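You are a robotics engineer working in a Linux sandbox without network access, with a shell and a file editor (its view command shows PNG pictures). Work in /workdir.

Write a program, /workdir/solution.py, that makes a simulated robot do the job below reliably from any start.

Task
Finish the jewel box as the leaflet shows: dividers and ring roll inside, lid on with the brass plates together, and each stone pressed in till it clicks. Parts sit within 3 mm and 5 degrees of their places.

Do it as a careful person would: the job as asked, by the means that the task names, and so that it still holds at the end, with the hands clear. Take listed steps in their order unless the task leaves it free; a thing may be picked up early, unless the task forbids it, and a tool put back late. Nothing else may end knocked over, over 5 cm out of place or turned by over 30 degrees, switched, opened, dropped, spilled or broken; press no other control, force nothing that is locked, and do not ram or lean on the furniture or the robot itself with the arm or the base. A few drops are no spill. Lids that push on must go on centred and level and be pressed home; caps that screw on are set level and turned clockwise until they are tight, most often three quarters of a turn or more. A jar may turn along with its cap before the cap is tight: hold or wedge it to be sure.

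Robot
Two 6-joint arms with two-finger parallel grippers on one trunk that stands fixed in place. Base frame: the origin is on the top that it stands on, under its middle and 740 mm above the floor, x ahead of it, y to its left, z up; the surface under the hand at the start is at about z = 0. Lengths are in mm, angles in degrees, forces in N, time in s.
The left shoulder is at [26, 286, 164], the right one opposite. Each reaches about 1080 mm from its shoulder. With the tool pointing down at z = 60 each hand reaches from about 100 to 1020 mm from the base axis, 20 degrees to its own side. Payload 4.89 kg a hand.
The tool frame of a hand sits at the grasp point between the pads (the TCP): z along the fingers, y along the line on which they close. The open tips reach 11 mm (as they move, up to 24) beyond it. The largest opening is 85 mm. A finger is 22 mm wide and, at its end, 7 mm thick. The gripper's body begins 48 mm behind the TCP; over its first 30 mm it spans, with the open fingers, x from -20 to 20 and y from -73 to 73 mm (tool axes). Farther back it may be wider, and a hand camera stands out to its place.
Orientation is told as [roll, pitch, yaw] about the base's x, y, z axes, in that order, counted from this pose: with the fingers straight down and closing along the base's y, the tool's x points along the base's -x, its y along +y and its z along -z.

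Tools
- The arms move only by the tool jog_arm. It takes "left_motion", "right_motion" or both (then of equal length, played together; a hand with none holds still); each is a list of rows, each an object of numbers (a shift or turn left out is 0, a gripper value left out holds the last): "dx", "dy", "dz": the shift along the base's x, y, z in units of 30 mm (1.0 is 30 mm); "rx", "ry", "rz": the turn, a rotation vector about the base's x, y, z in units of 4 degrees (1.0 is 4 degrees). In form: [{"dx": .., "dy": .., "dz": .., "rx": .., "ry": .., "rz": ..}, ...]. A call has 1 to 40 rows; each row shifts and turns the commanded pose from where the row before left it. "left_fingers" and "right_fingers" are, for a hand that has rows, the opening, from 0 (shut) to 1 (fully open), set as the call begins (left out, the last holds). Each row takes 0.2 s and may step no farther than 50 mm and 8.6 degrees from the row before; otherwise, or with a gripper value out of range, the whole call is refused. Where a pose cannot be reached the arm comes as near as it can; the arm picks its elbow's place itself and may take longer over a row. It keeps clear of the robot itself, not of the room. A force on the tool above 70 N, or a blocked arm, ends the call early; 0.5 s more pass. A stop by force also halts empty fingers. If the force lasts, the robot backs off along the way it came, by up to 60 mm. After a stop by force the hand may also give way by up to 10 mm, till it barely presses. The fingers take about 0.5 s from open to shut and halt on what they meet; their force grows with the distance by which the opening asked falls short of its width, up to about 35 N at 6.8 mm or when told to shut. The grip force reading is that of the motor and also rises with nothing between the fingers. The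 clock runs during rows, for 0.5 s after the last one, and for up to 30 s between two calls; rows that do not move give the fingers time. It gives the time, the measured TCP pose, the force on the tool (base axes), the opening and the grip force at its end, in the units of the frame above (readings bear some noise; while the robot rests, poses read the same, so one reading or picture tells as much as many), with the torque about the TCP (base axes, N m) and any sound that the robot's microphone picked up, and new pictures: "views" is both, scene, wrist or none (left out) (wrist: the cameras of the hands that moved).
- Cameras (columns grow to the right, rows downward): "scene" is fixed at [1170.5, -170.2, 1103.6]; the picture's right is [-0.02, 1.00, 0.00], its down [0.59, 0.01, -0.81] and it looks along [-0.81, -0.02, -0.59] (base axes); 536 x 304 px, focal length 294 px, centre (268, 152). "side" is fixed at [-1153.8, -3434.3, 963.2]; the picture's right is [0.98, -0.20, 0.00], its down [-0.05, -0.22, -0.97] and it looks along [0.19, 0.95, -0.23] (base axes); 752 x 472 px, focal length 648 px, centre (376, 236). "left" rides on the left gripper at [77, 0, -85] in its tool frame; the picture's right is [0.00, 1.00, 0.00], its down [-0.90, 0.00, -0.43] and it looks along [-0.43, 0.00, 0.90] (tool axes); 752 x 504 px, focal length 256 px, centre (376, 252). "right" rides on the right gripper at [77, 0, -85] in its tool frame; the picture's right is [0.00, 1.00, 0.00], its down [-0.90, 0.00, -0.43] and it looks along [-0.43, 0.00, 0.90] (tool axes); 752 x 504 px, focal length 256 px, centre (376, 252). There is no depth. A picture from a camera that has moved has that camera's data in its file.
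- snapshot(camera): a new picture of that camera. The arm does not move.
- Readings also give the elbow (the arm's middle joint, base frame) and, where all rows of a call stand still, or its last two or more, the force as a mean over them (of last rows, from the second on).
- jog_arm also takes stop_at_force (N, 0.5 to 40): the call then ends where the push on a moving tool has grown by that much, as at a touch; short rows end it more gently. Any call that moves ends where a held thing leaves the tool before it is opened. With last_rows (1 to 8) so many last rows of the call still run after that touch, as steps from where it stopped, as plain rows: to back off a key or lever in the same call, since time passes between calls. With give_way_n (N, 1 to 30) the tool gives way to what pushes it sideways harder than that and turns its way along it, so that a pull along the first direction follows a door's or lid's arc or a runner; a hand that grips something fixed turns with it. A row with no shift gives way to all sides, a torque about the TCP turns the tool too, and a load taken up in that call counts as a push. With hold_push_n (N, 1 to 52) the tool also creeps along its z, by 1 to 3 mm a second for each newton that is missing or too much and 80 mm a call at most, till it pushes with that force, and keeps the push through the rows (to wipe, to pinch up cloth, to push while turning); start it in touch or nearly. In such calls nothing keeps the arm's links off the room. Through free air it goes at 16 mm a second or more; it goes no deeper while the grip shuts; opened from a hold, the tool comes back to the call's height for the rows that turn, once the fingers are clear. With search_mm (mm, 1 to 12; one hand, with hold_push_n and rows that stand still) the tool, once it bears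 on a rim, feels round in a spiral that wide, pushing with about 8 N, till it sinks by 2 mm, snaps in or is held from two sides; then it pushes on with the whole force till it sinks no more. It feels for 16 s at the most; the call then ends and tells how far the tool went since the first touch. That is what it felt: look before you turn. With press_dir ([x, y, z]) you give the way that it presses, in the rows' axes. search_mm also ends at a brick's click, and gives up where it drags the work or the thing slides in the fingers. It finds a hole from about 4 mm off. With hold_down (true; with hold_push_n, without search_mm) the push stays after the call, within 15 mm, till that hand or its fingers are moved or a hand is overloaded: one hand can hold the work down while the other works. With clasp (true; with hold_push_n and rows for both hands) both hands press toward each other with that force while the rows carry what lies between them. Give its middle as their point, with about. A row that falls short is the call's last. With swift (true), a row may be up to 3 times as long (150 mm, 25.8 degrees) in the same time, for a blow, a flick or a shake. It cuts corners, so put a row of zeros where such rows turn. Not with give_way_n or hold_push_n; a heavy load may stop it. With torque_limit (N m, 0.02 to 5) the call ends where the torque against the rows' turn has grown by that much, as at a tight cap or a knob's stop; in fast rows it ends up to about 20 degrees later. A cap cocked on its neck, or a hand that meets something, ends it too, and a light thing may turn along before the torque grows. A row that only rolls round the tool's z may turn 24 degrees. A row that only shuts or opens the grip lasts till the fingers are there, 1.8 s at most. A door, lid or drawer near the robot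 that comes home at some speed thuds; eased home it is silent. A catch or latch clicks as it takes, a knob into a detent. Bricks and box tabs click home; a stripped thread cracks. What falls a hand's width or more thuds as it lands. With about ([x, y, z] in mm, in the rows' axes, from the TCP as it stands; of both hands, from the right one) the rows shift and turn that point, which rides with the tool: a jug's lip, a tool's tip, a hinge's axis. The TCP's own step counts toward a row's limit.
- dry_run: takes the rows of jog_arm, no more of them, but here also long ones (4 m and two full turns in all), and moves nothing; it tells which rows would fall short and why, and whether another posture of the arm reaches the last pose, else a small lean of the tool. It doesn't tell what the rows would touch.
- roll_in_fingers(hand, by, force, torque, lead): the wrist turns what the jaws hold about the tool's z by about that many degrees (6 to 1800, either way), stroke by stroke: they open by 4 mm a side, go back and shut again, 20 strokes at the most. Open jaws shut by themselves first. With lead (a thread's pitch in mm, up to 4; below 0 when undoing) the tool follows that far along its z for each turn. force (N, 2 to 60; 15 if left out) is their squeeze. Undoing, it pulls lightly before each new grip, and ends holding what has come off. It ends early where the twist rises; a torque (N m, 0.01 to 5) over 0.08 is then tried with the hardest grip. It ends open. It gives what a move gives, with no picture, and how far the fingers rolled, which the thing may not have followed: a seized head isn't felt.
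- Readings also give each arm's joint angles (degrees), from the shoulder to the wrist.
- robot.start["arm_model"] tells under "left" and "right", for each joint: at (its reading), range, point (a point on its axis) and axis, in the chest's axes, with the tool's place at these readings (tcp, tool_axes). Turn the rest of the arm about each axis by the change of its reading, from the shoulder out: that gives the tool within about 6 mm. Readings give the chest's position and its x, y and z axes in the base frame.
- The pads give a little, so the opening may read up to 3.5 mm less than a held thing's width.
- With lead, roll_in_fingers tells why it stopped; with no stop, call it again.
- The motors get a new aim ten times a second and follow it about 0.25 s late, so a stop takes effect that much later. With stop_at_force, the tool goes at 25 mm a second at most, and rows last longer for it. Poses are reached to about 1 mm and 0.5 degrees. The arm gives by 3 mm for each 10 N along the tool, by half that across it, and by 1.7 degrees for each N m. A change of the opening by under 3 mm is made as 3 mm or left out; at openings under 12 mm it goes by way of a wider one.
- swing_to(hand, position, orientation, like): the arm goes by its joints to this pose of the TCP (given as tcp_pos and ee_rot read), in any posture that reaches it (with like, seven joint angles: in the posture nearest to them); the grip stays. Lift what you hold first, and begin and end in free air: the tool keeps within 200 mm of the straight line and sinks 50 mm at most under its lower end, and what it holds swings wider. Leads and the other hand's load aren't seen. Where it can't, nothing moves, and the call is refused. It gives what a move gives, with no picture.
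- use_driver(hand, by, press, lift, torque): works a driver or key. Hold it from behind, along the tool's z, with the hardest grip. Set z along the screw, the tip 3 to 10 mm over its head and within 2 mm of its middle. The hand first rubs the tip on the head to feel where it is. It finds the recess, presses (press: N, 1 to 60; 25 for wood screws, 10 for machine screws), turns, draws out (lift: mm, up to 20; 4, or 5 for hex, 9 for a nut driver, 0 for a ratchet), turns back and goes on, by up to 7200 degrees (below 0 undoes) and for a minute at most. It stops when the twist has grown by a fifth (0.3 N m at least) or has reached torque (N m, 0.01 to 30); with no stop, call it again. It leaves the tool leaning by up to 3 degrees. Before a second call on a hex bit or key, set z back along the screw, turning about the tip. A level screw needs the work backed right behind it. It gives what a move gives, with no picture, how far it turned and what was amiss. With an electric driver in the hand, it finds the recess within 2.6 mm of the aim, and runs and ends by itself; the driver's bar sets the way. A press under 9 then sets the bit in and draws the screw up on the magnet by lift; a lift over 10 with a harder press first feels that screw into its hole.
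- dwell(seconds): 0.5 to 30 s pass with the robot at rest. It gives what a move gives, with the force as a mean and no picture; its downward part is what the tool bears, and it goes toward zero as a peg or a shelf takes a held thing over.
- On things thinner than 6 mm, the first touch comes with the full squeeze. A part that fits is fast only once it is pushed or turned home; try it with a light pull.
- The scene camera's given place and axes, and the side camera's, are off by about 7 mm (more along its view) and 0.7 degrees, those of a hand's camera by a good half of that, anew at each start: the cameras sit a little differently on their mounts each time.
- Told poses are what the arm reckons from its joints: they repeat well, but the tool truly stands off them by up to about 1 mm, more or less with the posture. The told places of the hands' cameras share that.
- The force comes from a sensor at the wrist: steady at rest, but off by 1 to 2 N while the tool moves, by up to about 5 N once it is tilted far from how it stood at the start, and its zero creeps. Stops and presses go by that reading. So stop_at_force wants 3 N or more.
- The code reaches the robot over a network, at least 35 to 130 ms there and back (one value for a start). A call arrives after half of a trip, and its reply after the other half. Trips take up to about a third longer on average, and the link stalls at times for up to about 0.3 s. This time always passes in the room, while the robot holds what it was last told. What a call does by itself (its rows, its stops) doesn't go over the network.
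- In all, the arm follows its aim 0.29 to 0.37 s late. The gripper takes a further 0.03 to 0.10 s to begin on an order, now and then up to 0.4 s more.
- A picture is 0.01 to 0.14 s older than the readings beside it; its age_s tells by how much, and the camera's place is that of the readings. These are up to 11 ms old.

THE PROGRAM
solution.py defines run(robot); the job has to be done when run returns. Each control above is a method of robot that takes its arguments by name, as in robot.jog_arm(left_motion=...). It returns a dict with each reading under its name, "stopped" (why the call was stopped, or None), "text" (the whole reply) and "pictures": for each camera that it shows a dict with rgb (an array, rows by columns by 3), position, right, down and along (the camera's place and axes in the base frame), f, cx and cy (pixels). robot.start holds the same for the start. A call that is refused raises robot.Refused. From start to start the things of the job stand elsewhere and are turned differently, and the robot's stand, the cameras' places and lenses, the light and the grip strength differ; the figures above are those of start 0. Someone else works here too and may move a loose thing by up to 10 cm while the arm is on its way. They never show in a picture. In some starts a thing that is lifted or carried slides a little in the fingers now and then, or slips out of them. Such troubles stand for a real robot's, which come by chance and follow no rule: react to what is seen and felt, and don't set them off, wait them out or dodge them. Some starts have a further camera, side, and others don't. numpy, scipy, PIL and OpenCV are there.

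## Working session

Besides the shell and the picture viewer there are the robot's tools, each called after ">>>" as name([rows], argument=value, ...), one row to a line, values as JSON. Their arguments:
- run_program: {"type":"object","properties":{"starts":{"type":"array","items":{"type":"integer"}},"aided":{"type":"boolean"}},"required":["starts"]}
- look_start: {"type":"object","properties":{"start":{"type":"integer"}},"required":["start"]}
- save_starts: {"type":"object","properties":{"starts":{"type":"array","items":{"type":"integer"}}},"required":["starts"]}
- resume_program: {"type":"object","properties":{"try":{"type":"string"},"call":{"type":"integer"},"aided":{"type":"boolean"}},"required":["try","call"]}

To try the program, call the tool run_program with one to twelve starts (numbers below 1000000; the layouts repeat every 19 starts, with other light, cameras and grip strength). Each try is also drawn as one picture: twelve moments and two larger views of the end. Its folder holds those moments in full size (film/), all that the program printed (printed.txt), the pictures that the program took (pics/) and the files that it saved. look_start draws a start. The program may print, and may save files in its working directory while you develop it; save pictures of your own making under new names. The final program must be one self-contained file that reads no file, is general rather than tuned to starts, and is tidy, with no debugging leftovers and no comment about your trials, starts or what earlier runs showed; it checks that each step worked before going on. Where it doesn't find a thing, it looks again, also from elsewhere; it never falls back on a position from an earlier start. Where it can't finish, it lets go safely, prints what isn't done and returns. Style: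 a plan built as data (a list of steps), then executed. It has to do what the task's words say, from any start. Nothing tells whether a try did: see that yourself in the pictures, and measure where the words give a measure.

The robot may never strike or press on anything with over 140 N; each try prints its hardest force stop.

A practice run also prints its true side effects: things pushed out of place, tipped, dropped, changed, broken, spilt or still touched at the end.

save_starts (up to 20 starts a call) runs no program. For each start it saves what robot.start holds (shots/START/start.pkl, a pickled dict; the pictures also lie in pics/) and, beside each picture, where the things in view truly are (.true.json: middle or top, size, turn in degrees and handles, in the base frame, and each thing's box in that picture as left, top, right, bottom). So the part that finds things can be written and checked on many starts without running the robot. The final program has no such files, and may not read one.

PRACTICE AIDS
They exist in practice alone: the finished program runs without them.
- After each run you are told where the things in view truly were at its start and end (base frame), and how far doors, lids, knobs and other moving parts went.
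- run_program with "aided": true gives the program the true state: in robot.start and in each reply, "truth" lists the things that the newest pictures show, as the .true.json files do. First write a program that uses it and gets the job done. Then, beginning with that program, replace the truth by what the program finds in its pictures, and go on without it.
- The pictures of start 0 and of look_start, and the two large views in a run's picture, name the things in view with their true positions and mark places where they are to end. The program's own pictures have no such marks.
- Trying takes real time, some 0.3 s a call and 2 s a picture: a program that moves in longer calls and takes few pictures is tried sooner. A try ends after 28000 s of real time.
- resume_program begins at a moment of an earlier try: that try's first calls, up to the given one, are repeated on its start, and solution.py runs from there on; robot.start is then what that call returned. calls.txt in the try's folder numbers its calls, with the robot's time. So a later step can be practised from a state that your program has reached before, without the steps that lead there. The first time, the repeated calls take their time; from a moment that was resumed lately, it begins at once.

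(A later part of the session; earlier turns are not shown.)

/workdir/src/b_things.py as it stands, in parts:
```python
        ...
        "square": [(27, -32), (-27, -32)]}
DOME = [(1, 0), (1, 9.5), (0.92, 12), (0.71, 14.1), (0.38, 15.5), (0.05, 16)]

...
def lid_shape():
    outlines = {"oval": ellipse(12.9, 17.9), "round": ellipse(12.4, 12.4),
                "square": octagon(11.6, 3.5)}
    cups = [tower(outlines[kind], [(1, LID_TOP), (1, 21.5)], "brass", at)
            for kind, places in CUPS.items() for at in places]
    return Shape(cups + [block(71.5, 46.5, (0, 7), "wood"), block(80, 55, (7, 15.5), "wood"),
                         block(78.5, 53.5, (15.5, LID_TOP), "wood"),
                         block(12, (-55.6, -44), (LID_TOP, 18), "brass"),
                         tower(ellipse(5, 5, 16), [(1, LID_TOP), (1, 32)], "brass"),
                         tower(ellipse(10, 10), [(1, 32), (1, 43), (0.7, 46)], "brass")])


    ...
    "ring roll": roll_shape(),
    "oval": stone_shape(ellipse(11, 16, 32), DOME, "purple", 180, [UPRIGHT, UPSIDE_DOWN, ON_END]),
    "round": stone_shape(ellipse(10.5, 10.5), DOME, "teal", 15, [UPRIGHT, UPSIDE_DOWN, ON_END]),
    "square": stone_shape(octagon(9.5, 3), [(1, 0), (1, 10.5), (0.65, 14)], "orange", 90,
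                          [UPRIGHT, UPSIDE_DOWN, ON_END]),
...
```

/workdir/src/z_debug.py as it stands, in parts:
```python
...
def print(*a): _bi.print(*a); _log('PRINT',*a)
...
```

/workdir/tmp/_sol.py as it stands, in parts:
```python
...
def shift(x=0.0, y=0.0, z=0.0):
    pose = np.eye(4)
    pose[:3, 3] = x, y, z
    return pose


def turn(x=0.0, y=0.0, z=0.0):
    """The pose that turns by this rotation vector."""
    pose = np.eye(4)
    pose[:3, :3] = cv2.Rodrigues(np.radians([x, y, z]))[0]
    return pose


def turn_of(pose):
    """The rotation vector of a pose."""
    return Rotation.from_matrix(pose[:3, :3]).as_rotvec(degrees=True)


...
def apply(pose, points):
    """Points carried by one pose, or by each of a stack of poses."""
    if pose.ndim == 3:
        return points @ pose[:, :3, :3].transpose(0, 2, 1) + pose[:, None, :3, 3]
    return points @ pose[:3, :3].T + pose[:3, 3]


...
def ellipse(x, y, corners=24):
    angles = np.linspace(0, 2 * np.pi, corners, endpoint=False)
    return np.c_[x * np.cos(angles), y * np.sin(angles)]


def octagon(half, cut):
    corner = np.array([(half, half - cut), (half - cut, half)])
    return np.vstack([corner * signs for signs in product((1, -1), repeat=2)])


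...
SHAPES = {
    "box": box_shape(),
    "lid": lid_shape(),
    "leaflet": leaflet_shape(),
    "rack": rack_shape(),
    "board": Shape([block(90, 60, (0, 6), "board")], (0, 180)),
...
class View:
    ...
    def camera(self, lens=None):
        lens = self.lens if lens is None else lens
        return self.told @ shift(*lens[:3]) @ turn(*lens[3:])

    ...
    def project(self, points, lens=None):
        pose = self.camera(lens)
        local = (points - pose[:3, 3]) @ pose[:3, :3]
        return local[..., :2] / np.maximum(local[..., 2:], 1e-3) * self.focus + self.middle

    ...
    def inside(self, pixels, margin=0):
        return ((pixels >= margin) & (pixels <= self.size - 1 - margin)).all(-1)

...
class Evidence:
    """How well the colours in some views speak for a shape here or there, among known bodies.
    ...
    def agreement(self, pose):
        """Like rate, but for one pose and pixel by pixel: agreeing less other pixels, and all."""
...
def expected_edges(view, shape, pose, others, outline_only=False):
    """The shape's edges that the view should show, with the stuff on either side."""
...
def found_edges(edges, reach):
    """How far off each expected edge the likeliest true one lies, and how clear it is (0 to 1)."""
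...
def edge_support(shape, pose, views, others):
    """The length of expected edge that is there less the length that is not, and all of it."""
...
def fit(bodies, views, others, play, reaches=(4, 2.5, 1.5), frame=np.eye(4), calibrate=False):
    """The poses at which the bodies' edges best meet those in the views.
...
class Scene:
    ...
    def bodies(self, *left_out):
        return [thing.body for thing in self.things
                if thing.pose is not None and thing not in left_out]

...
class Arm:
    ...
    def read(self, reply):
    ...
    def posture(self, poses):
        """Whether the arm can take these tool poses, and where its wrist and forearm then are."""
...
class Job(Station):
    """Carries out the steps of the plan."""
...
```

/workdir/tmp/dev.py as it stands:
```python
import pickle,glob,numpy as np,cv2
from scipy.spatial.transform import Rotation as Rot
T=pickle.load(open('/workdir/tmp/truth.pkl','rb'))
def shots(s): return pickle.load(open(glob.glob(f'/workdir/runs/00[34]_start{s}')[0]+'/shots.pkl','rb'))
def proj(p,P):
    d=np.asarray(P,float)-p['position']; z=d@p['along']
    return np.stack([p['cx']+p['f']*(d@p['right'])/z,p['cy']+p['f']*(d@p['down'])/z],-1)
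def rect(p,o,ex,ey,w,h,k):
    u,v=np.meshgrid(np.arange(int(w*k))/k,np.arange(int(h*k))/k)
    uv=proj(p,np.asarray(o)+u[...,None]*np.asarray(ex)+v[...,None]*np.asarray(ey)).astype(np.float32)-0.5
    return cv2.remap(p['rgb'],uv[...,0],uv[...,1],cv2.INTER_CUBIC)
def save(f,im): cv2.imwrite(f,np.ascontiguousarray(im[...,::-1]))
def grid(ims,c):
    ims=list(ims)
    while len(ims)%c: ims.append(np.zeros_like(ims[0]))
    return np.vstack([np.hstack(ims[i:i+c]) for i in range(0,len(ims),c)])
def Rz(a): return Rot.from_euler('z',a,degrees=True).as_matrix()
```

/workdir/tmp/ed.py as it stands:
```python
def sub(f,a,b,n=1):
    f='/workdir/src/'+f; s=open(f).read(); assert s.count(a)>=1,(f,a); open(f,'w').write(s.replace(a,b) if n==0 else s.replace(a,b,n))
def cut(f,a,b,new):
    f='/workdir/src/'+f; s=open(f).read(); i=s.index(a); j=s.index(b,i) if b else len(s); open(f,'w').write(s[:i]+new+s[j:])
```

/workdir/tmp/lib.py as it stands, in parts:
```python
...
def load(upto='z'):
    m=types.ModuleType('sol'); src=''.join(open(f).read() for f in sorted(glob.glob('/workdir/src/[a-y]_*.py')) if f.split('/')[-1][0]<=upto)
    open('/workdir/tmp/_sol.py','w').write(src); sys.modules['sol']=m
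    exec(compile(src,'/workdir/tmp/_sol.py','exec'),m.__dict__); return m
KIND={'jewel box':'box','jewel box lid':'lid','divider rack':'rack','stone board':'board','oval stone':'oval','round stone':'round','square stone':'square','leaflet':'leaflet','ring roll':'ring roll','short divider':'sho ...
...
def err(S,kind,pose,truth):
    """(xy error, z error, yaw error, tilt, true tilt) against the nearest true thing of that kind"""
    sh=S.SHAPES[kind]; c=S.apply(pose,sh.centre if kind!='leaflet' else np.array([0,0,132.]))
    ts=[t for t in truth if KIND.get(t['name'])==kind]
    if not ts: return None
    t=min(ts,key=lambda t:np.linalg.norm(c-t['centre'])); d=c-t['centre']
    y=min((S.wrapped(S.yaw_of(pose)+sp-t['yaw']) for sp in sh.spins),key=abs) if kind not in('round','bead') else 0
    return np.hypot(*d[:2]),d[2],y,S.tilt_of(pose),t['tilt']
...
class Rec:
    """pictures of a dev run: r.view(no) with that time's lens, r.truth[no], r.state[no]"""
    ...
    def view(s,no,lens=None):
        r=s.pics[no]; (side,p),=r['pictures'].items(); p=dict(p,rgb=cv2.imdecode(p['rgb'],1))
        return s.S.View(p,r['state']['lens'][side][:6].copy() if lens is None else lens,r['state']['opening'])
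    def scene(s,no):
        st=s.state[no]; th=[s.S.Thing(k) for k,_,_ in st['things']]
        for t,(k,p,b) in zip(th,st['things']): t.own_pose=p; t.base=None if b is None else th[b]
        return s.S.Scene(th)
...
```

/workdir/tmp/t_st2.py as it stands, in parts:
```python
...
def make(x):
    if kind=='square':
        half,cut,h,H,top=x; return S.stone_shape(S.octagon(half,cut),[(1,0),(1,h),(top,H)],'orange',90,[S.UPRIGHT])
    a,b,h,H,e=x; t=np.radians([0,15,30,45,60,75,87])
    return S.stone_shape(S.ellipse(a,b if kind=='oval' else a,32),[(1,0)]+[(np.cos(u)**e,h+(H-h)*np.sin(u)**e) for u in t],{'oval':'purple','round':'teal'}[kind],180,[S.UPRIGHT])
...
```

View /workdir/tmp/a.png

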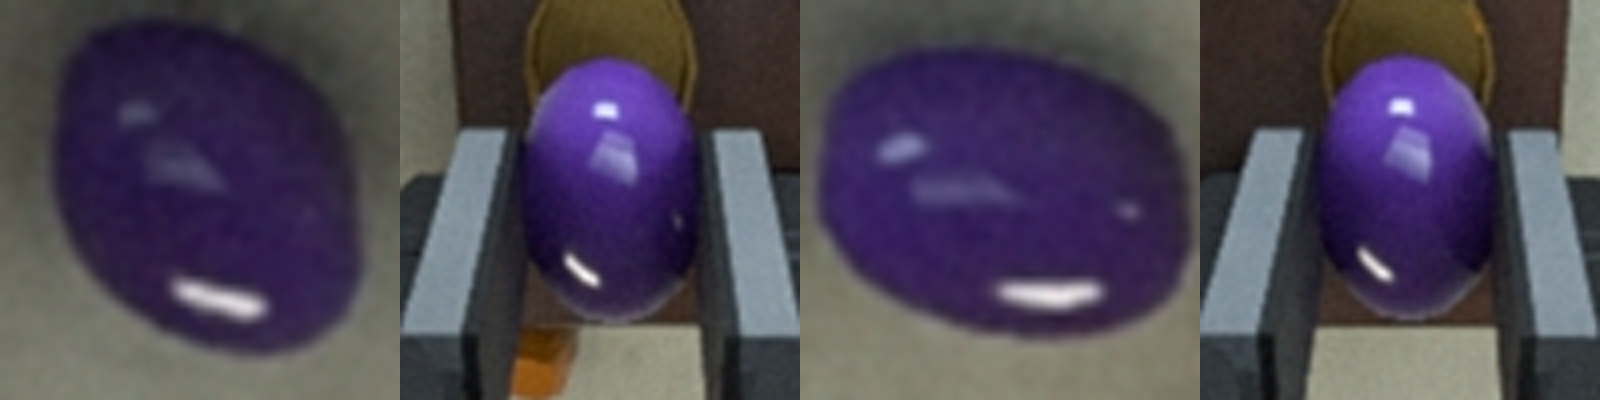

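```bash
cd /workdir/tmp; cat > t_st3.py <<'E'
from lib import *
from scipy.optimize import least_squares
np.set_printoptions(suppress=True,precision=2,linewidth=200)
S=load(); kind=sys.argv[1]; groups=[]
for run,st in ((12,0),(12,1),(12,4),(12,9),(11,0),(11,4),(11,9),(11,1)):
    try: r=Rec(S,(run,st))
    except Exception as e: continue
    g={}
    for no in r.pics:
        if no<9: continue
        v=r.view(no)
        if not v.lens.any(): continue
        for t in r.truth[no]:
            c=np.array(t['centre'],float)
            if KIND.get(t['name'])==kind and t['tilt']==0 and (c[2]<9 or c[2]>80) and np.linalg.norm(v.eye-c)<230 and v.inside(v.project(c),60) and v.project(c)[1]<300:
                g.setdefault((tuple(t['centre']),t['yaw'],v.lens.round(1).tobytes()),[]).append(v)
    for (c,y,_),vs in g.items():
        if (len(vs)>1 or c[2]>80) and not(st==1 and c[0]==212): groups.append((S.shift(c[0],c[1],c[2]-S.SHAPES[kind].size[2]/2)@S.turn(z=y),vs[:6]))
print(kind,len(groups),sum(len(g[1]) for g in groups),sum(g[0][2,3]>50 for g in groups))
sh=S.SHAPES[kind]; data=[]
for gi,(p,vs) in enumerate(groups):
    q=S.fit([(sh,p)],vs,[],S.LEVEL,(4,3,2))[0]
    for v in vs:
        e=S.expected_edges(v,sh,q,[],True); o,c=S.found_edges(e,2.5); pts=e.pixels+o[:,None]*e.across; mid=v.project(S.apply(q,sh.centre))
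        n=e.across*np.sign(((e.pixels-mid)*e.across).sum(1))[:,None]; k=c>.4
        data.append((gi,v,pts[k],n[k],c[k]*np.sqrt(e.length[k])))
pickle.dump([(gi,v.camera(),v.focus,v.middle,a,b,c) for gi,v,a,b,c in data]+[[g[0] for g in groups]],open(f'st_{kind}.pkl','wb'))
E
for k in oval round square; do OMP_NUM_THREADS=1 python t_st3.py $k; done
cat > t_st4.py <<'E'
from lib import *
from scipy.optimize import least_squares
np.set_printoptions(suppress=True,precision=2,linewidth=200)
S=load(); kind=sys.argv[1]; *data,poses=pickle.load(open(f'st_{kind}.pkl','rb'))
H=14 if kind=='square' else 16
base={'oval':S.ellipse(11,16,48),'round':S.ellipse(10.5,10.5,48)}.get(kind)
def run(name,make,x0):
    n=len(x0)
    def res(x):
        P=make(x[:n]); out=[]; off=x[n+1:].reshape(-1,3)
        for gi,cam,f,mid,pts,nr,w in data:
            p=S.shift(off[gi,0],off[gi,1],off[gi,2])@poses[gi]; l=(S.apply(p,P)-cam[:3,3])@cam[:3,:3]; u=l[:,:2]/l[:,2:]*f+mid
            out.append(((pts*nr).sum(1)-(nr@u.T).max(1)+x[n])*w)
        return np.r_[np.concatenate(out),off[:,2]*np.array([1 if p[2,3]>50 else 30 for p in poses]),off[:,:2].ravel()*.3]
    r=least_squares(res,np.r_[x0,0.2,np.zeros(3*len(poses))],loss='soft_l1',f_scale=.3,max_nfev=25)
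    print(name,r.x[:n],'bias',r.x[n].round(2),'cost',round(r.cost,1),len(r.fun))
def tow(o,lv): return np.array([(*(s*c),z) for s,z in lv for c in o])
if kind!='square':
    run('old',lambda x:tow(base,S.DOME),[])
    t=np.radians(np.linspace(0,90,10))
    run('ellipsoid h',lambda x:tow(base,[(1,0)]+[(np.cos(u),x[0]+(16-x[0])*np.sin(u)) for u in t]),[8.])
    run('ellipsoid h,H',lambda x:tow(base,[(1,0)]+[(np.cos(u),x[0]+(x[1]-x[0])*np.sin(u)) for u in t]),[8.,16])
    zs=[0,3,6,9,11,13,15,16]
    run('free',lambda x:tow(base,list(zip(x,zs))),[1,1,1,1,.95,.8,.5,.1])
    run('band+cap',lambda x:tow(base,[(1,0),(1,x[0])]+[(x[1]*np.cos(u),x[2]+(16-x[2])*np.sin(u)) for u in t]),[6.,.95,9])
else:
    run('old',lambda x:tow(S.octagon(9.5,3),[(1,0),(1,10.5),(.65,14)]),[])
    run('fit',lambda x:tow(S.octagon(9.5,x[0]),[(1,0),(1,x[1]),(x[2],14)]),[3,9,.65])
    run('fit2',lambda x:tow(S.octagon(9.5,x[0]),[(x[3],0),(1,x[1]),(x[2],x[4])]),[3,9,.65,1,14])
E
for k in oval round square; do OMP_NUM_THREADS=1 python t_st4.py $k; done
```

```text
oval 26 76 5
round 13 49 1
square 11 43 0
old [] bias 0.81 cost 484.9 5092
ellipsoid h [10.3] bias 1.0 cost 459.9 5092
ellipsoid h,H [10.08 16.56] bias 0.99 cost 457.9 5092
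free [ 0.98  1.    0.99  0.77  1.    0.91  0.54 -0.49] bias 0.98 cost 428.3 5092
band+cap [ 6.    1.01 10.34] bias 1.2 cost 442.3 5092
old [] bias 0.91 cost 231.5 3099
ellipsoid h [10.6] bias 1.18 cost 205.5 3099
ellipsoid h,H [10.27 16.75] bias 1.17 cost 203.0 3099
free [0.95 0.95 0.91 0.96 0.98 0.91 0.5  0.1 ] bias 0.77 cost 178.8 3099
band+cap [ 8.36  1.02 10.73] bias 1.39 cost 195.3 3099
old [] bias 0.73 cost 357.2 2736
fit [ 2.97 10.04  0.68] bias 0.62 cost 344.8 2736
fit2 [ 2.91 10.24  0.7   0.97 14.02] bias 0.49 cost 326.2 2736
```

```bash
cd /workdir/tmp; python - <<'E'
s=open('t_st4.py').read()
s=s[:s.index("if kind!='square':")].replace("+x[n])*w","+0*x[n])*w")
s+='''
t=np.radians(np.linspace(0,90,10))
if kind!='square':
    def el(x): return S.ellipse(x[0],x[0]+(5 if kind=='oval' else 0),48)
    run('a h H',lambda x:tow(el(x),[(1,0)]+[(np.cos(u),x[1]+(x[2]-x[1])*np.sin(u)) for u in t]),[10.,10,16])
    run('a h H foot',lambda x:tow(el(x),[(x[3],0)]+[(np.cos(u),x[1]+(x[2]-x[1])*np.sin(u)) for u in t]),[10.,10,16,1])
    run('a h H foot e',lambda x:tow(el(x),[(x[3],0)]+[(np.cos(u)**x[4],x[1]+(x[2]-x[1])*np.sin(u)**x[4]) for u in t[:-1]]),[10.,10,16,1,1])
else:
    run('fit',lambda x:tow(S.octagon(x[3],x[0]),[(1,0),(1,x[1]),(x[2],x[4])]),[3,9,.65,9.5,14])
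    run('fit2',lambda x:tow(S.octagon(x[3],x[0]),[(x[5],0),(1,x[1]),(x[2],x[4])]),[3,9,.65,9.5,14,1])
'''
open('t_st5.py','w').write(s)
E
for k in oval round square; do OMP_NUM_THREADS=1 python t_st5.py $k; done
```

```text
a h H [10.41  9.97 15.76] bias -58.37 cost 495.2 5092
a h H foot [10.53  9.5  16.79  0.97] bias 0.2 cost 427.4 5092
a h H foot e [10.51  9.87 17.87  0.97  1.17] bias -5.41 cost 425.6 5092
a h H [ 9.8  10.39 15.79] bias -0.44 cost 215.9 3099
a h H foot [ 9.96  9.93 16.84  0.96] bias 2.0 cost 183.2 3099
a h H foot e [ 9.96  9.93 16.83  0.96  1.  ] bias 0.2 cost 183.2 3099
fit [ 2.82  9.88  0.54  9.22 14.8 ] bias 0.2 cost 365.5 2736
fit2 [ 2.82 10.06  0.7   9.31 13.68  0.96] bias 0.35 cost 342.4 2736
```

```bash
cd /workdir/tmp; python - <<'E'
from ed import *
sub('b_things.py',"DOME = [(1, 0), (1, 9.5), (0.92, 12), (0.71, 14.1), (0.38, 15.5), (0.05, 16)]","DOME = [(0.97, 0), (1, 9.7), (0.95, 11.9), (0.81, 13.8), (0.59, 15.4), (0.31, 16.4), (0.04, 16.7)]")
sub('b_things.py',"ellipse(11, 16, 32)","ellipse(10.5, 15.5, 32)")
sub('b_things.py',"ellipse(10.5, 10.5)","ellipse(10, 10)")
sub('b_things.py',"octagon(9.5, 3), [(1, 0), (1, 10.5), (0.65, 14)]","octagon(9.3, 2.8), [(0.96, 0), (1, 10), (0.7, 13.8)]")
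E
cat > t_hold2.py <<'E'
from lib import *
np.set_printoptions(suppress=True,precision=1,linewidth=200)
S=load()
for run,st in ((12,0),(12,1),(12,4),(12,9)):
    r=Rec(S,(run,st))
    for no in r.pics:
        s=r.state[no]
        if s['load'] is None or s['things'][s['load']][0] not in S.CUPS: continue
        v=r.view(no); sc=r.scene(no); part=sc.things[s['load']]; shape=part.shape; others=sc.bodies(part); held=v.tool@s['hold']
        ev=S.Evidence(shape,[v],others)
        def trial(start,play,reaches):
            pose=S.fit([(shape,start)],[v],others,play,reaches,v.tool)[0]
            su,l=S.edge_support(shape,pose,[v],others); c,a=ev.agreement(pose)
            h=np.linalg.inv(v.tool)@pose
            return round(su/max(l,1)+.5*c/max(a,1),2),S.apply(h,shape.centre)-S.apply(s['hold'],shape.centre),S.turn_of(h@np.linalg.inv(s['hold'])),np.round(err(S,part.kind,pose,r.truth[no]),1)
        print(st,no,part.kind,*trial(held,(2,.3,.3,.05,.1,.1),(4,2,1.5))); print('      ',*trial(held,(2,.3,1.5,.3,4,.3),(6,4,2.5,1.5)))
E
OMP_NUM_THREADS=1 python t_hold2.py
```

```text
0 30 oval 0.8 [ 0.4 -0.1  0. ] [0. 0. 0.] [ 0.9  0.2 -4.1  0.2  0. ]
       0.84 [ 0.1 -0.   0.3] [ 0.   1.2 -0. ] [ 0.7 -0.1 -4.1  1.   0. ]
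0 35 oval 0.82 [ 0.9 -0.1  0. ] [ 0.  0. -0.] [ 1.6  0.7 -2.8  0.3  0. ]
       0.69 [ 0.6 -0.  -0.4] [ 0.  -0.7  0. ] [ 1.4  1.2 -2.8  0.7  0. ]
1 46 oval 0.8 [0.5 0.  0. ] [-0.  0.  0.] [0.9 0.2 0.8 0.4 1. ]
       0.84 [0.3 0.  0.5] [-0.   0.8  0. ] [ 1.1 -0.2  0.8  1.2  1. ]
1 51 oval 0.72 [ 0.2  0.1 -0. ] [-0.  0.  0.] [0.3 0.5 1.5 0.3 1. ]
       0.72 [ 0.2  0.1 -0. ] [-0. -0.  0.] [0.3 0.5 1.4 0.3 1. ]
1 56 round 0.61 [-0.1  0.   0. ] [-0.  0.  0.] [0.9 0.5 0.  0.3 0. ]
       0.61 [-0.2  0.   0.1] [-0.  0.  0.] [0.8 0.3 0.  0.3 0. ]
4 40 oval 0.76 [ 0.9 -0.   0. ] [ 0.  0. -0.] [ 0.5  0.6 -4.   0.3  0. ]
       0.8 [ 0.5 -0.   0.4] [-0.  1. -0.] [ 0.1  0.2 -4.   1.2  0. ]
4 51 oval 0.78 [ 0.9 -0.   0. ] [-0.  0.  0.] [ 0.8  0.5 -1.9  0.2  0. ]
       0.8 [ 0.6 -0.   0.3] [-0.   0.9  0. ] [ 0.9  0.2 -1.9  1.   0. ]
4 56 oval 0.68 [0.7 0.1 0. ] [-0.  0. -0.] [ 0.5 -0.1  3.9  0.3  0. ]
       0.71 [0.5 0.1 0.3] [-0.   0.6  0. ] [ 0.3 -0.4  3.9  0.3  0. ]
4 65 oval 0.82 [ 1.1 -0.   0. ] [-0.  0.  0.] [ 0.3  0.1 -2.2  0.5  1. ]
       0.87 [ 0.6 -0.   0.5] [ 0.   1.4 -0. ] [ 0.7 -0.4 -2.2  1.2  1. ]
9 30 oval 0.79 [0.1 0.  0. ] [-0.  0. -0.] [ 0.4  0.2 -2.8  0.3  1. ]
       0.8 [0.1 0.  0.1] [-0.   0.4 -0. ] [ 0.4  0.1 -2.8  0.7  1. ]
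```

```bash
cd /workdir/tmp; sed -i 's/print(st,no,part.kind.*/print(st,no,part.kind,*trial(held,(2,.3,1.5,.3,4,5),(6,4,2.5,1.5,1.5)))/' t_hold2.py; OMP_NUM_THREADS=1 python t_hold2.py
cat > t_yaw.py <<'E'
from lib import *
np.set_printoptions(suppress=True,precision=1,linewidth=200)
S=load()
for kind in ('oval','square'):
  out=[]
  for run,st in ((12,0),(12,1),(12,4),(12,9)):
    r=Rec(S,(run,st)); g={}
    for no in r.pics:
        if no<9: continue
        v=r.view(no)
        if not v.lens.any(): continue
        for t in r.truth[no]:
            c=np.array(t['centre'],float)
            if KIND.get(t['name'])==kind and t['tilt']==0 and c[2]<9 and np.linalg.norm(v.eye-c)<200 and v.inside(v.project(c),100) and v.project(c)[1]<300:
                g.setdefault((tuple(t['centre']),t['yaw'],v.lens.round(1).tobytes()),[]).append((no,v))
    for (c,y,_),vs in g.items():
        sh=S.SHAPES[kind]; p=S.shift(c[0],c[1],0)@S.turn(z=y+3)
        e=[err(S,kind,S.fit([(sh,p)],[v],[],S.LEVEL,(4,2.5,1.5,1.5))[0],r.truth[no])[2] for no,v in vs[:4]]
        a=err(S,kind,S.fit([(sh,p)],[v for _,v in vs[:3]],[],S.LEVEL,(4,2.5,1.5,1.5))[0],r.truth[vs[0][0]])
        if len(vs)>1: print(kind,st,[no for no,_ in vs[:4]],np.array(e),np.array(a))
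E
OMP_NUM_THREADS=1 python t_yaw.py
```

```text
0 30 oval 0.87 [ 0.1 -0.   0.3] [ 0.   1.4 -1.5] [ 0.7 -0.1 -2.7  1.2  0. ]
0 35 oval 0.84 [ 0.5 -0.1  0.2] [ 0.   1.1 -0.6] [ 1.2  0.5 -2.2  1.2  0. ]
1 46 oval 0.9 [ 0.2 -0.   0.5] [0.  1.2 1.5] [ 1.1 -0.3 -0.7  1.6  1. ]
1 51 oval 0.81 [0.1 0.1 0.4] [-0.   1.2  2.3] [ 0.4  0.  -0.8  1.3  1. ]
1 56 round 0.61 [-0.2  0.   0.1] [-0.  0.  0.] [0.8 0.3 0.  0.3 0. ]
4 40 oval 0.82 [ 0.6 -0.   0.4] [ 0.   1.  -0.6] [ 0.2  0.2 -3.4  1.2  0. ]
4 51 oval 0.8 [ 0.6 -0.   0.3] [-0.   0.8  0.3] [ 0.9  0.2 -2.2  0.9  0. ]
4 56 oval 0.82 [0.5 0.  0.5] [-0.   1.1  1.9] [ 0.3 -0.6  2.   0.8  0. ]
4 65 oval 0.87 [ 0.6 -0.   0.5] [ 0.   1.4 -0.4] [ 0.7 -0.4 -1.7  1.2  1. ]
9 30 oval 0.77 [ 0.2  0.  -0.1] [-0.  -0.1 -1.2] [ 0.3  0.3 -1.6  0.2  1. ]
oval 0 [27, 29] [0.8 0.7] [0.6 0.4 0.3 0.  0. ]
oval 0 [32, 34] [2.  1.7] [0.4 0.3 0.5 0.  0. ]
oval 1 [25, 43, 45] [-2.4  1.1  0.5] [ 0.4  0.4 -1.7  0.   0. ]
oval 1 [48, 50] [ 0.2 -0.4] [ 0.5  0.4 -0.1  0.   0. ]
oval 4 [37, 39] [0.1 0.4] [0.9 0.4 0.2 0.  0. ]
oval 4 [48, 50] [0.3 1. ] [0.4 0.4 0.1 0.  0. ]
oval 4 [53, 55] [0.  0.4] [0.6 0.4 0.8 0.  0. ]
oval 4 [62, 64] [-0.5 -0.4] [ 0.5  0.4 -0.2  0.   0. ]
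oval 9 [27, 29] [-0.9 -1. ] [ 0.2  0.3 -0.9  0.   0. ]
square 0 [16, 21] [ 1.6 -0.1] [ 0.4 -0.1  1.4  0.   0. ]
```

```bash
cd /workdir/tmp; cat >> lib.py <<'E'
class Fake:
    class Refused(Exception): pass
    def __init__(s,start): s.start=start
    def dry_run(s,**k): return {'text':''}
def job_at(S,r,no):
    """a Job in the state of picture no (offline, dry_run always agrees)"""
    j=S.Job(Fake(r.start)); st=r.state[no]; j.scene=r.scene(no)
    for t in j.scene.things:
        if t.kind=='lid' and t.base is None and any(o.base is t for o in j.scene.things): t.level=S.LID_FOOT
    for a in j.arms: a.read(r.pics[no]); a.lens[:]=st['lens'][a.side]; a.calibrated=bool(a.lens.any())
    j.arm=next(a for a in j.arms if a.side==st['side'])
    if st['load'] is not None: j.arm.load=j.scene.things[st['load']]; j.arm.hold=st['hold']
    return j
E
cat > t_a.py <<'E'
from lib import *
np.set_printoptions(suppress=True,precision=1,linewidth=200)
S=load(); r=Rec(S,(12,0)); j=job_at(S,r,36)
for t in j.scene.things: print(t.kind,None if t.pose is None else t.centre)
print(j.arm.pose[:3,3],j.arm.posture(j.arm.pose[None])[:3])
E
OMP_NUM_THREADS=1 python t_a.py; for s in 1 4 9; do echo == $s; grep -E "PRINT|dry|REFUSED" ../runs/012_start$s/log.txt | cut -c1-230 | uniq -f3 | head -24; done
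```

```text
== 1
[77 p19 t125] PRINT ring roll: the ring roll is out of reach
[278 p61 t455] PRINT round: the round stone cannot be looked at
[278 p61 t455] PRINT Not done: round, square, square
== 4
[70 p15 t113] PRINT long divider: the long divider slipped out of the fingers
[115 p26 t188]    dry right hand would fall short: row 21 (row 21: the arm would meet the other arm; short by 33.0 mm and 0.0 degrees; no clear posture reaches the last pose from here; it does
[148 p32 t238] PRINT lid: the fingers missed the lid
[201 p40 t317] PRINT oval: the arm fell short
[221 p43 t340] PRINT oval: the fingers missed the oval stone
[238 p47 t363] PRINT oval: the hand was stopped on its way
[300 p56 t456] PRINT oval: the arm fell short
[313 p60 t468]    dry right hand would fall short: row 15 (row 15: the arm would meet the robot's body; short by 21.0 mm and 0.0 degrees; no clear posture reaches the last pose from here; it d
[358 p66 t537]    dry right hand would fall short: row 34, 35, 36, 37, 38, 39 (row 34: the arm would meet the robot's body; short by 19.0 mm and 2.0 degrees; another posture of the arm reaches
[361 p67 t544] PRINT round: the round stone is not where it was
[376 p71 t572]    dry left hand would fall short: row 38, 39 (row 38: the arm would meet the other arm; short by 9.0 mm and 1.0 degrees; no clear posture reaches the last pose from here; it do
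[377 p71 t572]    dry left hand would fall short: row 38, 39 (row 38: the arm would meet the other arm; short by 12.0 mm and 1.0 degrees; no clear posture reaches the last pose from here; it d
[378 p71 t572]    dry left hand would fall short: row 37, 38, 39 (row 37: the arm would meet the other arm; short by 3.0 mm and 0.0 degrees; no clear posture reaches the last pose from here; i
[379 p71 t572]    dry left hand would fall short: row 39 (row 39: the arm would meet the other arm; short by 13.0 mm and 1.0 degrees; no clear posture reaches the last pose from here; it does 
[380 p71 t572]    dry left hand would fall short: row 38, 39 (row 38: the arm would meet the other arm; short by 3.0 mm and 0.0 degrees; no clear posture reaches the last pose from here; it do
[380 p71 t572] PRINT round: the round stone cannot be looked at
[381 p71 t572]    dry left hand would fall short: row 38, 39 (row 38: the arm would meet the other arm; short by 9.0 mm and 1.0 degrees; no clear posture reaches the last pose from here; it do
[382 p71 t572]    dry left hand would fall short: row 38, 39 (row 38: the arm would meet the other arm; short by 12.0 mm and 1.0 degrees; no clear posture reaches the last pose from here; it d
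[383 p71 t572]    dry left hand would fall short: row 37, 38, 39 (row 37: the arm would meet the other arm; short by 3.0 mm and 0.0 degrees; no clear posture reaches the last pose from here; i
[384 p71 t572]    dry left hand would fall short: row 39 (row 39: the arm would meet the other arm; short by 13.0 mm and 1.0 degrees; no clear posture reaches the last pose from here; it does 
[385 p71 t572]    dry left hand would fall short: row 38, 39 (row 38: the arm would meet the other arm; short by 3.0 mm and 0.0 degrees; no clear posture reaches the last pose from here; it do
[385 p71 t572] PRINT round: the round stone cannot be looked at
[386 p71 t572]    dry left hand would fall short: row 38, 39 (row 38: the arm would meet the other arm; short by 9.0 mm and 1.0 degrees; no clear posture reaches the last pose from here; it do
[387 p71 t572]    dry left hand would fall short: row 38, 39 (row 38: the arm would meet the other arm; short by 12.0 mm and 1.0 degrees; no clear posture reaches the last pose from here; it d
== 9
[169 p33 t240] PRINT oval: the oval stone is out of reach
[221 p47 t344] PRINT Not done: oval, round, round, square, squareTraceback (most recent call last):
  File "/workdir/tmp/t_a.py", line 3, in <module>
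    S=load(); r=Rec(S,(12,0)); j=job_at(S,r,36)
                                 ~~~~~~^^^^^^^^
  File "/workdir/tmp/lib.py", line 58, in job_at
    for a in j.arms: a.read(r.pics[no]); a.lens[:]=st['lens'][a.side]; a.calibrated=bool(a.lens.any())
                     ~~~~~~^^^^^^^^^^^^
  File "/workdir/tmp/_sol.py", line 962, in read
    self.pose = shift(*reply[self.side + "_tcp_pos"])
                       ~~~~~^^^^^^^^^^^^^^^^^^^^^^^^
KeyError: 'left_tcp_pos'
```

```bash
cd /workdir/tmp; python - <<'E'
s=open('lib.py').read()
s=s.replace("    for a in j.arms: a.read(r.pics[no]);","""    for n,kw,rep in r.rec:
        if rep is r.pics[no]: break
        if isinstance(rep,dict) and 'left_tcp_pos' in rep:
            for a in j.arms: a.read(rep)
    for a in j.arms:""")
open('lib.py','w').write(s)
E
OMP_NUM_THREADS=1 python t_a.py; python - <<'E'
import pickle
st,rec=pickle.load(open('/workdir/runs/012_start4/rec.pkl','rb'))
import numpy as np
np.set_printoptions(suppress=True,precision=2)
for k in ('point','axis','range','at'): print(k,st['arm_model']['left'][k])
seen=set()
for n,kw,r in rec:
    if n=='dry_run' and isinstance(r,dict):
        t=r['text']
        if ('body' in t and 'b' not in seen): seen.add('b'); print(t)
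        if ('short' not in t and 'o' not in seen): seen.add('o'); print(t, r.keys())
E
```

```text
box [365.4  87.3  20.8]
leaflet [589.6  -1.9 132.5]
lid [365.5  87.3  57.8]
tray [ 415.  -591.7   11. ]
bead [ 284.2 -628.    15. ]
board [ 273.8 -188.7    3. ]
rack [419.3 307.2   6. ]
long divider [365.5  87.   20.8]
short divider [385.9  95.2  20.4]
ring roll [348.8  54.3  20.7]
oval [314.3  66.2  60.3]
oval [416.9 106.7  60.1]
round [ -28.9 -587.4    8.3]
round [ -54.8 -541.1    8.3]
square [ 175.5 -108.8    6.9]
square [331.8 -36.    9.5]
[427.3  67.8 146.7] (array([ True]), array([507.6]), array([-46.3]))
point [[60.0, 420.0, 0.0], [99.5, 287.8, 0.0], [99.5, 287.8, 0.0], [50.5, 409.8, 424.9], [426.0, 522.1, 422.9], [462.4, 400.4, 422.9], [558.3, 429.1, 323.0]]
axis [[0.0, 0.0, -1.0], [-0.2864, 0.9581, 0.0], [0.0, 0.0, 0.0], [-0.2864, 0.9581, 0.0], [0.2864, -0.9581, 0.0], [0.9581, 0.2864, 0.0013], [-0.0013, -0.0001, 1.0]]
range [[-170.0, 170.0], [-95.0, 112.0], [0.0, 0.0], [2.0, 164.0], [-66.0, 273.0], [-170.0, 170.0], [-175.0, 175.0]]
at [-16.64, -1.62, 0.0, 91.92, 90.37, 89.98, -16.53]
every row is in reach dict_keys(['stopped', 'text', 'every row is in reach', 'truth', 'pictures'])
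right hand would fall short: row 15 (row 15: the arm would meet the robot's body; short by 21.0 mm and 0.0 degrees; no clear posture reaches the last pose from here; it does with the tool turned by [13.0, 7.0, 0.0] degrees about the base axes)
```

View /workdir/start0/pics/000_scene.png

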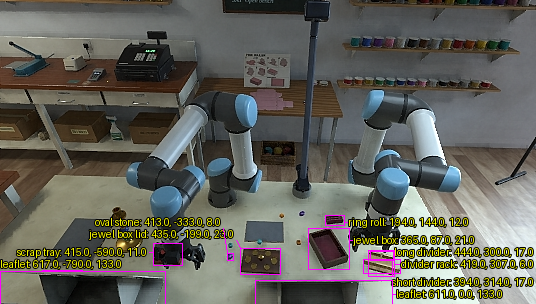

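```bash
cd /workdir; sed -n '/confirm long/,/confirm lid/p' runs/012_start1/log.txt | cut -c1-190 | grep -vE "dry|find_in" | head -40; echo; grep -E "refit lid|confirm" runs/012_start1/log.txt | tail -12 | cut -c1-150
```

```text
[71 p17 t120] confirm long divider True [0.8 0.7]
[74 p18 t122] settle ring roll v1 [   0.87 1657.78] [256.3, -125.7, 12.0] y116.6 T0.0 ERR [0.3, 0.3, -0.0] y0.6 trueT0
[77 p19 t125] settle ring roll v2 [   0.75 2194.04] [256.3, -125.7, 12.0] y116.6 T0.0 ERR [0.3, 0.3, -0.0] y0.6 trueT0
[77 p19 t125] PRINT ring roll: the ring roll is out of reach
[93 p23 t166] calibrate right [-2.09  3.34 -0.33  0.09 -0.16  0.06] [292.6, 8.9, 20.9] y169.8 T0.0 ERR [0.6, 0.9, -0.1] y-0.2 trueT0
[96 p24 t169] settle ring roll v1 [   0.88 1341.53] [256.5, -125.7, 12.0] y116.5 T0.0 ERR [0.5, 0.3, -0.0] y0.5 trueT0
[99 p25 t172] settle ring roll v2 [   0.7  1865.28] [256.5, -125.6, 12.0] y116.4 T0.0 ERR [0.5, 0.4, 0.0] y0.4 trueT0
[100 p25 t172] choose_move ring roll right cost 9 final True open 54 tooltilt 0
[102 p26 t178] find round v1 False None
[102 p26 t178] refit ring roll 0.75 [256.6, -126.2, 10.6] y116.6 T0.0 ERR [0.6, -0.2, -1.4] y0.6 trueT0
[104 p26 t182]    jog {'stop_at_force': 8} [257.0, -126.4, 32.4] F [0.3, 0.3, 0.5] w 54.1   
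[109 p27 t188] check_hold ring roll 0.47 0.62  d [-0.4  0.3 -1.7] [ 0.1  1.7 -0.1] w36.0 held: [262.2, -10.7, 67.8] y169.6 T0.3 ERR [0.2, 0.3, -1.2] y-0.4 trueT0
[109 p27 t188] refit box 0.77 [292.2, 9.4, 20.8] y169.9 T0.0 ERR [0.2, 1.4, -0.2] y-0.1 trueT0
[114 p27 t196]    jog {'stop_at_force': 5} [261.6, -11.3, 66.9] F [0.2, 0.4, 0.1] w 36.0   
[119 p28 t201] refit box 0.8 [292.4, 9.1, 20.9] y169.9 T0.0 ERR [0.4, 1.1, -0.1] y-0.1 trueT0
[119 p28 t201] refit ring roll 0.93 [261.6, -10.9, 21.3] y169.9 T0.5 ERR [0.6, 0.1, 1.3] y-0.1 trueT0
[119 p28 t201] confirm ring roll True [1.5 0.5]
[122 p29 t207] find round v1 False None
[122 p29 t207] find round v1 False None
[125 p30 t212] find round v2 True [259.5, -515.9, 10.5] y-147.0 T90.0 ERR [100.5, -253.9, 2.5] y7.0 trueT0
[128 p31 t218] find round v1 False None
[131 p32 t222] find round v2 True [220.9, -536.9, 8.0] y3.6 T180.0 ERR [61.9, -274.9, 0.0] y-7.4 trueT0
[134 p33 t227] find round v1 False None
[134 p33 t227] find round v1 False None
[134 p33 t227] settle lid v1 [   0.75 3634.97] [406.6, -259.3, 23.0] y-92.0 T0.0 ERR [-0.4, 0.7, -0.0] y0.0 trueT0
[135 p33 t227] choose_move lid right cost 9 final True open 38 tooltilt 0
[137 p34 t234] refit lid 0.8 [406.7, -259.5, 22.3] y-91.9 T0.1 ERR [-0.3, 0.5, -0.7] y0.1 trueT0
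[138 p34 t238]    jog {'stop_at_force': 8} [407.2, -259.2, 51.0] F [-0.1, 0.6, 0.5] w 38.1   
[144 p35 t247] check_hold lid 0.72 0.74  d [0.3 0.3 0.4] [-0.2  0.2 -0. ] w20.7 held: [332.3, -7.9, 90.1] y170.1 T0.2 ERR [0.3, 1.1, 0.1] y0.1 trueT0
[144 p35 t247] refit box 0.74 [292.4, 9.4, 20.9] y170.2 T0.0 ERR [0.4, 1.4, -0.1] y0.2 trueT0
[149 p35 t254]    jog {'stop_at_force': 6} [293.6, 8.6, 90.1] F [0.0, 1.1, -1.7] w 20.7 stopped in row 6 (right hand): TOUCH  
[150 p35 t272]    jog {'hold_push_n': 10, 'search_mm': 4, 'press_dir': [0, 0, -1]} [289.4, 11.0, 80.6] F [-2.9, -6.5, 7.7] w 20.1  [-4.4, 2.1, -4.9] 
[151 p35 t274]    jog {'stop_at_force': 18} [289.6, 11.9, 76.2] F [0.4, -0.9, -0.8] w 20.1 stopped in row 10 (right hand): TOUCH  
[156 p36 t279] refit lid 0.28 [290.6, 10.3, 57.9] y165.3 T0.0 ERR [2.6, -1.7, -0.1] y4.3 trueT0
[156 p36 t279] find lid v1 True [288.0, 12.8, 58.0] y161.0 T0.0 ERR [-0.0, 0.8, 0.0] y-0.0 trueT0
[156 p36 t279] refit lid 0.78 [288.7, 13.2, 57.9] y160.8 T0.0 ERR [0.7, 1.2, -0.1] y-0.2 trueT0
[156 p36 t279] confirm lid True [0. 0.]

[156 p36 t279] refit lid 0.28 [290.6, 10.3, 57.9] y165.3 T0.0 ERR [2.6, -1.7, -0.1] y4.3 trueT0
[156 p36 t279] refit lid 0.78 [288.7, 13.2, 57.9] y160.8 T0.0 ERR [0.7, 1.2, -0.1] y-0.2 trueT0
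[156 p36 t279] confirm lid True [0. 0.]
[190 p46 t327] refit lid 0.75 [289.1, 13.7, 57.8] y160.8 T0.0 ERR [1.1, 1.7, -0.2] y-0.2 trueT0
[202 p47 t345] refit lid 0.77 [288.9, 13.2, 57.7] y160.5 T0.0 ERR [-0.1, 1.2, -0.3] y0.5 trueT0
[202 p47 t345] confirm oval True [0.8 1.2]
[221 p51 t369] refit lid 0.75 [288.9, 13.2, 57.6] y160.6 T0.0 ERR [-0.1, 1.2, -0.4] y0.6 trueT0
[232 p52 t384] refit lid 0.77 [289.1, 12.3, 57.5] y160.1 T0.0 ERR [0.1, 0.3, -0.5] y0.1 trueT0
[232 p52 t384] confirm oval True [0.5 0.1]
[254 p56 t426] refit lid 0.7 [289.2, 13.2, 57.5] y160.1 T0.0 ERR [0.2, 1.2, -0.5] y0.1 trueT0
[265 p57 t441] refit lid 0.78 [288.1, 14.1, 57.6] y159.8 T0.0 ERR [0.1, 2.1, -0.4] y-0.2 trueT0
[265 p57 t441] confirm round True [0.8 0. ]
```

```bash
cd /workdir; sed -n '/^\[19[5-9]/,/^\[240/p' runs/012_start4/log.txt | cut -c1-200 | head -30; sed -n '/^\[358/,/^\[376/p' runs/012_start4/log.txt | cut -c1-160 | head
```

```text
[196 p40 t304]    jog {'stop_at_force': 6} [327.5, 27.9, 85.4] F [0.0, 0.0, 1.9] w 21.8 stopped in row 6 (right hand): TOUCH  
[197 p40 t307]    jog {'stop_at_force': 18} [327.9, 28.0, 84.9] F [-0.6, -0.1, 1.8] w 21.8 stopped in row 9 (right hand): TOUCH  
[198 p40 t310]    jog {'stop_at_force': 28} [328.1, 27.7, 84.2] F [-0.3, -0.2, 2.7] w 21.8 stopped in row 11 (right hand): TOUCH  
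[199 p40 t313]    jog {'stop_at_force': 38} [328.3, 27.8, 80.8] F [-2.4, -7.8, 39.2] w 21.8   
[201 p40 t317] PRINT oval: the arm fell short
[204 p41 t319] settle oval v1 [  0.99 182.45] [332.5, 27.9, 64.4] y87.5 T0.0 ERR [0.5, -0.1, 3.4] y-0.5 trueT0
[207 p42 t321] settle oval v2 [ 0.95 68.07] [332.0, 28.0, 64.4] y86.5 T0.0 ERR [-0.0, 0.0, 3.4] y-1.5 trueT0
[208 p42 t321] choose_move oval right cost 4 final True open 40 tooltilt 0
[210 p43 t323] refit oval 0.73 [332.1, 28.0, 63.9] y86.5 T0.0 ERR [0.1, 0.0, 2.9] y-1.5 trueT0
[215 p43 t331]    jog {'stop_at_force': 8} [332.1, 28.4, 87.4] F [0.3, 1.0, -0.2] w 40.0   
[219 p43 t337]    jog {'right_fingers': 0.0} [332.2, 28.2, 91.8] F [-1.3, -0.8, 11.4] w 0.0   snap
[221 p43 t340] PRINT oval: the fingers missed the oval stone
[224 p44 t342] settle oval v1 [ 0.99 95.24] [332.3, 28.5, 64.4] y85.6 T0.0 ERR [0.3, 0.5, 4.4] y-1.4 trueT0
[227 p45 t345] settle oval v2 [ 0.92 24.36] [331.4, 28.7, 64.4] y83.1 T0.0 ERR [-0.6, 0.7, 4.4] y-3.9 trueT0
[230 p46 t348] settle oval v3 [  0.9  130.36] [331.4, 26.7, 60.5] y-87.3 T55.2 ERR [-0.6, -1.3, 0.5] y5.7 trueT0
[231 p46 t348] choose_move oval right cost 186 final False open 50 tooltilt 8
[233 p47 t351] refit oval 0.49 [331.0, 26.7, 60.3] y-87.2 T55.2 ERR [-1.0, -1.3, 0.3] y5.8 trueT0
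[234 p47 t353]    jog {'stop_at_force': 8} [329.0, 29.0, 78.8] F [-0.1, 0.3, -0.1] w 50.3   
[238 p47 t363]    jog {} [328.8, 28.1, 82.0] F [-0.7, 0.3, 0.3] w 31.8 stopped in row 3 (right hand): the force on the tool passed its limit at 70 N (the readings are from after the stop); the command
[238 p47 t363] PRINT oval: the hand was stopped on its way
[241 p47 t369]    jog {'stop_at_force': 4} [189.1, 36.2, 24.5] F [2.1, -1.0, -3.4] w 31.8 stopped in row 9 (right hand): TOUCH  
[246 p48 t376] settle oval v1 [  0.94 130.78] [428.5, -45.8, 8.0] y10.8 T0.0 ERR [0.5, 0.2, -0.0] y-3.2 trueT0
[249 p49 t378] settle oval v2 [  0.85 493.05] [428.4, -45.9, 8.0] y10.5 T0.0 ERR [0.4, 0.1, -0.0] y-3.5 trueT0
[250 p49 t378] choose_move oval right cost 7 final True open 40 tooltilt 0
[252 p50 t382] find oval v1 True [186.3, 5.7, 8.0] y88.6 T0.0 ERR [-3.7, 1.7, 0.0] y-7.4 trueT0
[252 p50 t382] refit oval 0.61 [428.3, -46.0, 7.7] y11.4 T0.0 ERR [0.3, 0.0, -0.3] y-2.6 trueT0
[257 p50 t390]    jog {'stop_at_force': 8} [428.5, -45.5, 30.5] F [-0.3, 0.6, -0.1] w 40.3   
[262 p51 t398] check_hold oval 0.72 0.93 SLID d [-0.1 -0.  -0.1] [ 0.   9.6 -0. ] w21.8 held: [331.1, 26.7, 92.3] y-93.9 T9.7 ERR [1.1, 0.7, 0.3] y-1.9 trueT0
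[262 p51 t398] refit lid 0.71 [334.9, 84.1, 57.9] y-94.1 T0.0 ERR [-0.1, 1.1, -0.1] y-0.1 trueT0
[267 p51 t406]    jog {'stop_at_force': 6} [328.2, 29.6, 84.5] F [0.1, 0.4, -0.8] w 21.8 stopped in row 6 (right hand): TOUCH  
[358 p66 t537]    dry right hand would fall short: row 34, 35, 36, 37, 38, 39 (row 34: the arm would meet the robot's body; short by 19.0 mm and 2.0 degrees; an
[361 p67 t544] find round v1 False None
[361 p67 t544] find round v1 False None
[361 p67 t544] PRINT round: the round stone is not where it was
[364 p68 t546] find round v1 False None
[367 p69 t551] find round v2 True [193.4, -492.8, 8.0] y22.6 T0.0 ERR [52.4, -538.8, 0.0] y-1.4 trueT0
[370 p70 t555] find round v1 False None
[373 p71 t559] find round v2 True [214.6, -525.2, 8.0] y5.8 T0.0 ERR [73.6, -571.2, 0.0] y-3.2 trueT0
[376 p71 t572]    dry left hand would fall short: row 38, 39 (row 38: the arm would meet the other arm; short by 9.0 mm and 1.0 degrees; no clear posture reache
```

```bash
cd /workdir/tmp; cat > t_a.py <<'E'
from lib import *
S=load(); ims=[]
for st,no,p in ((1,30,(259.5,-515.9,8)),(4,69,(193,-493,8)),(0,3,(-29,-587,8)),(0,4,(-29,-587,8))):
    r=Rec(S,(12,st)); v=r.view(no); im=v.rgb.copy(); u=v.project(np.array(p)); cv2.circle(im,(int(u[0]),int(u[1])),16,(255,0,0),1); ims.append(im)
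save('a.png',grid(ims,2))
E
OMP_NUM_THREADS=1 python t_a.py
```

```text
(no output)
```

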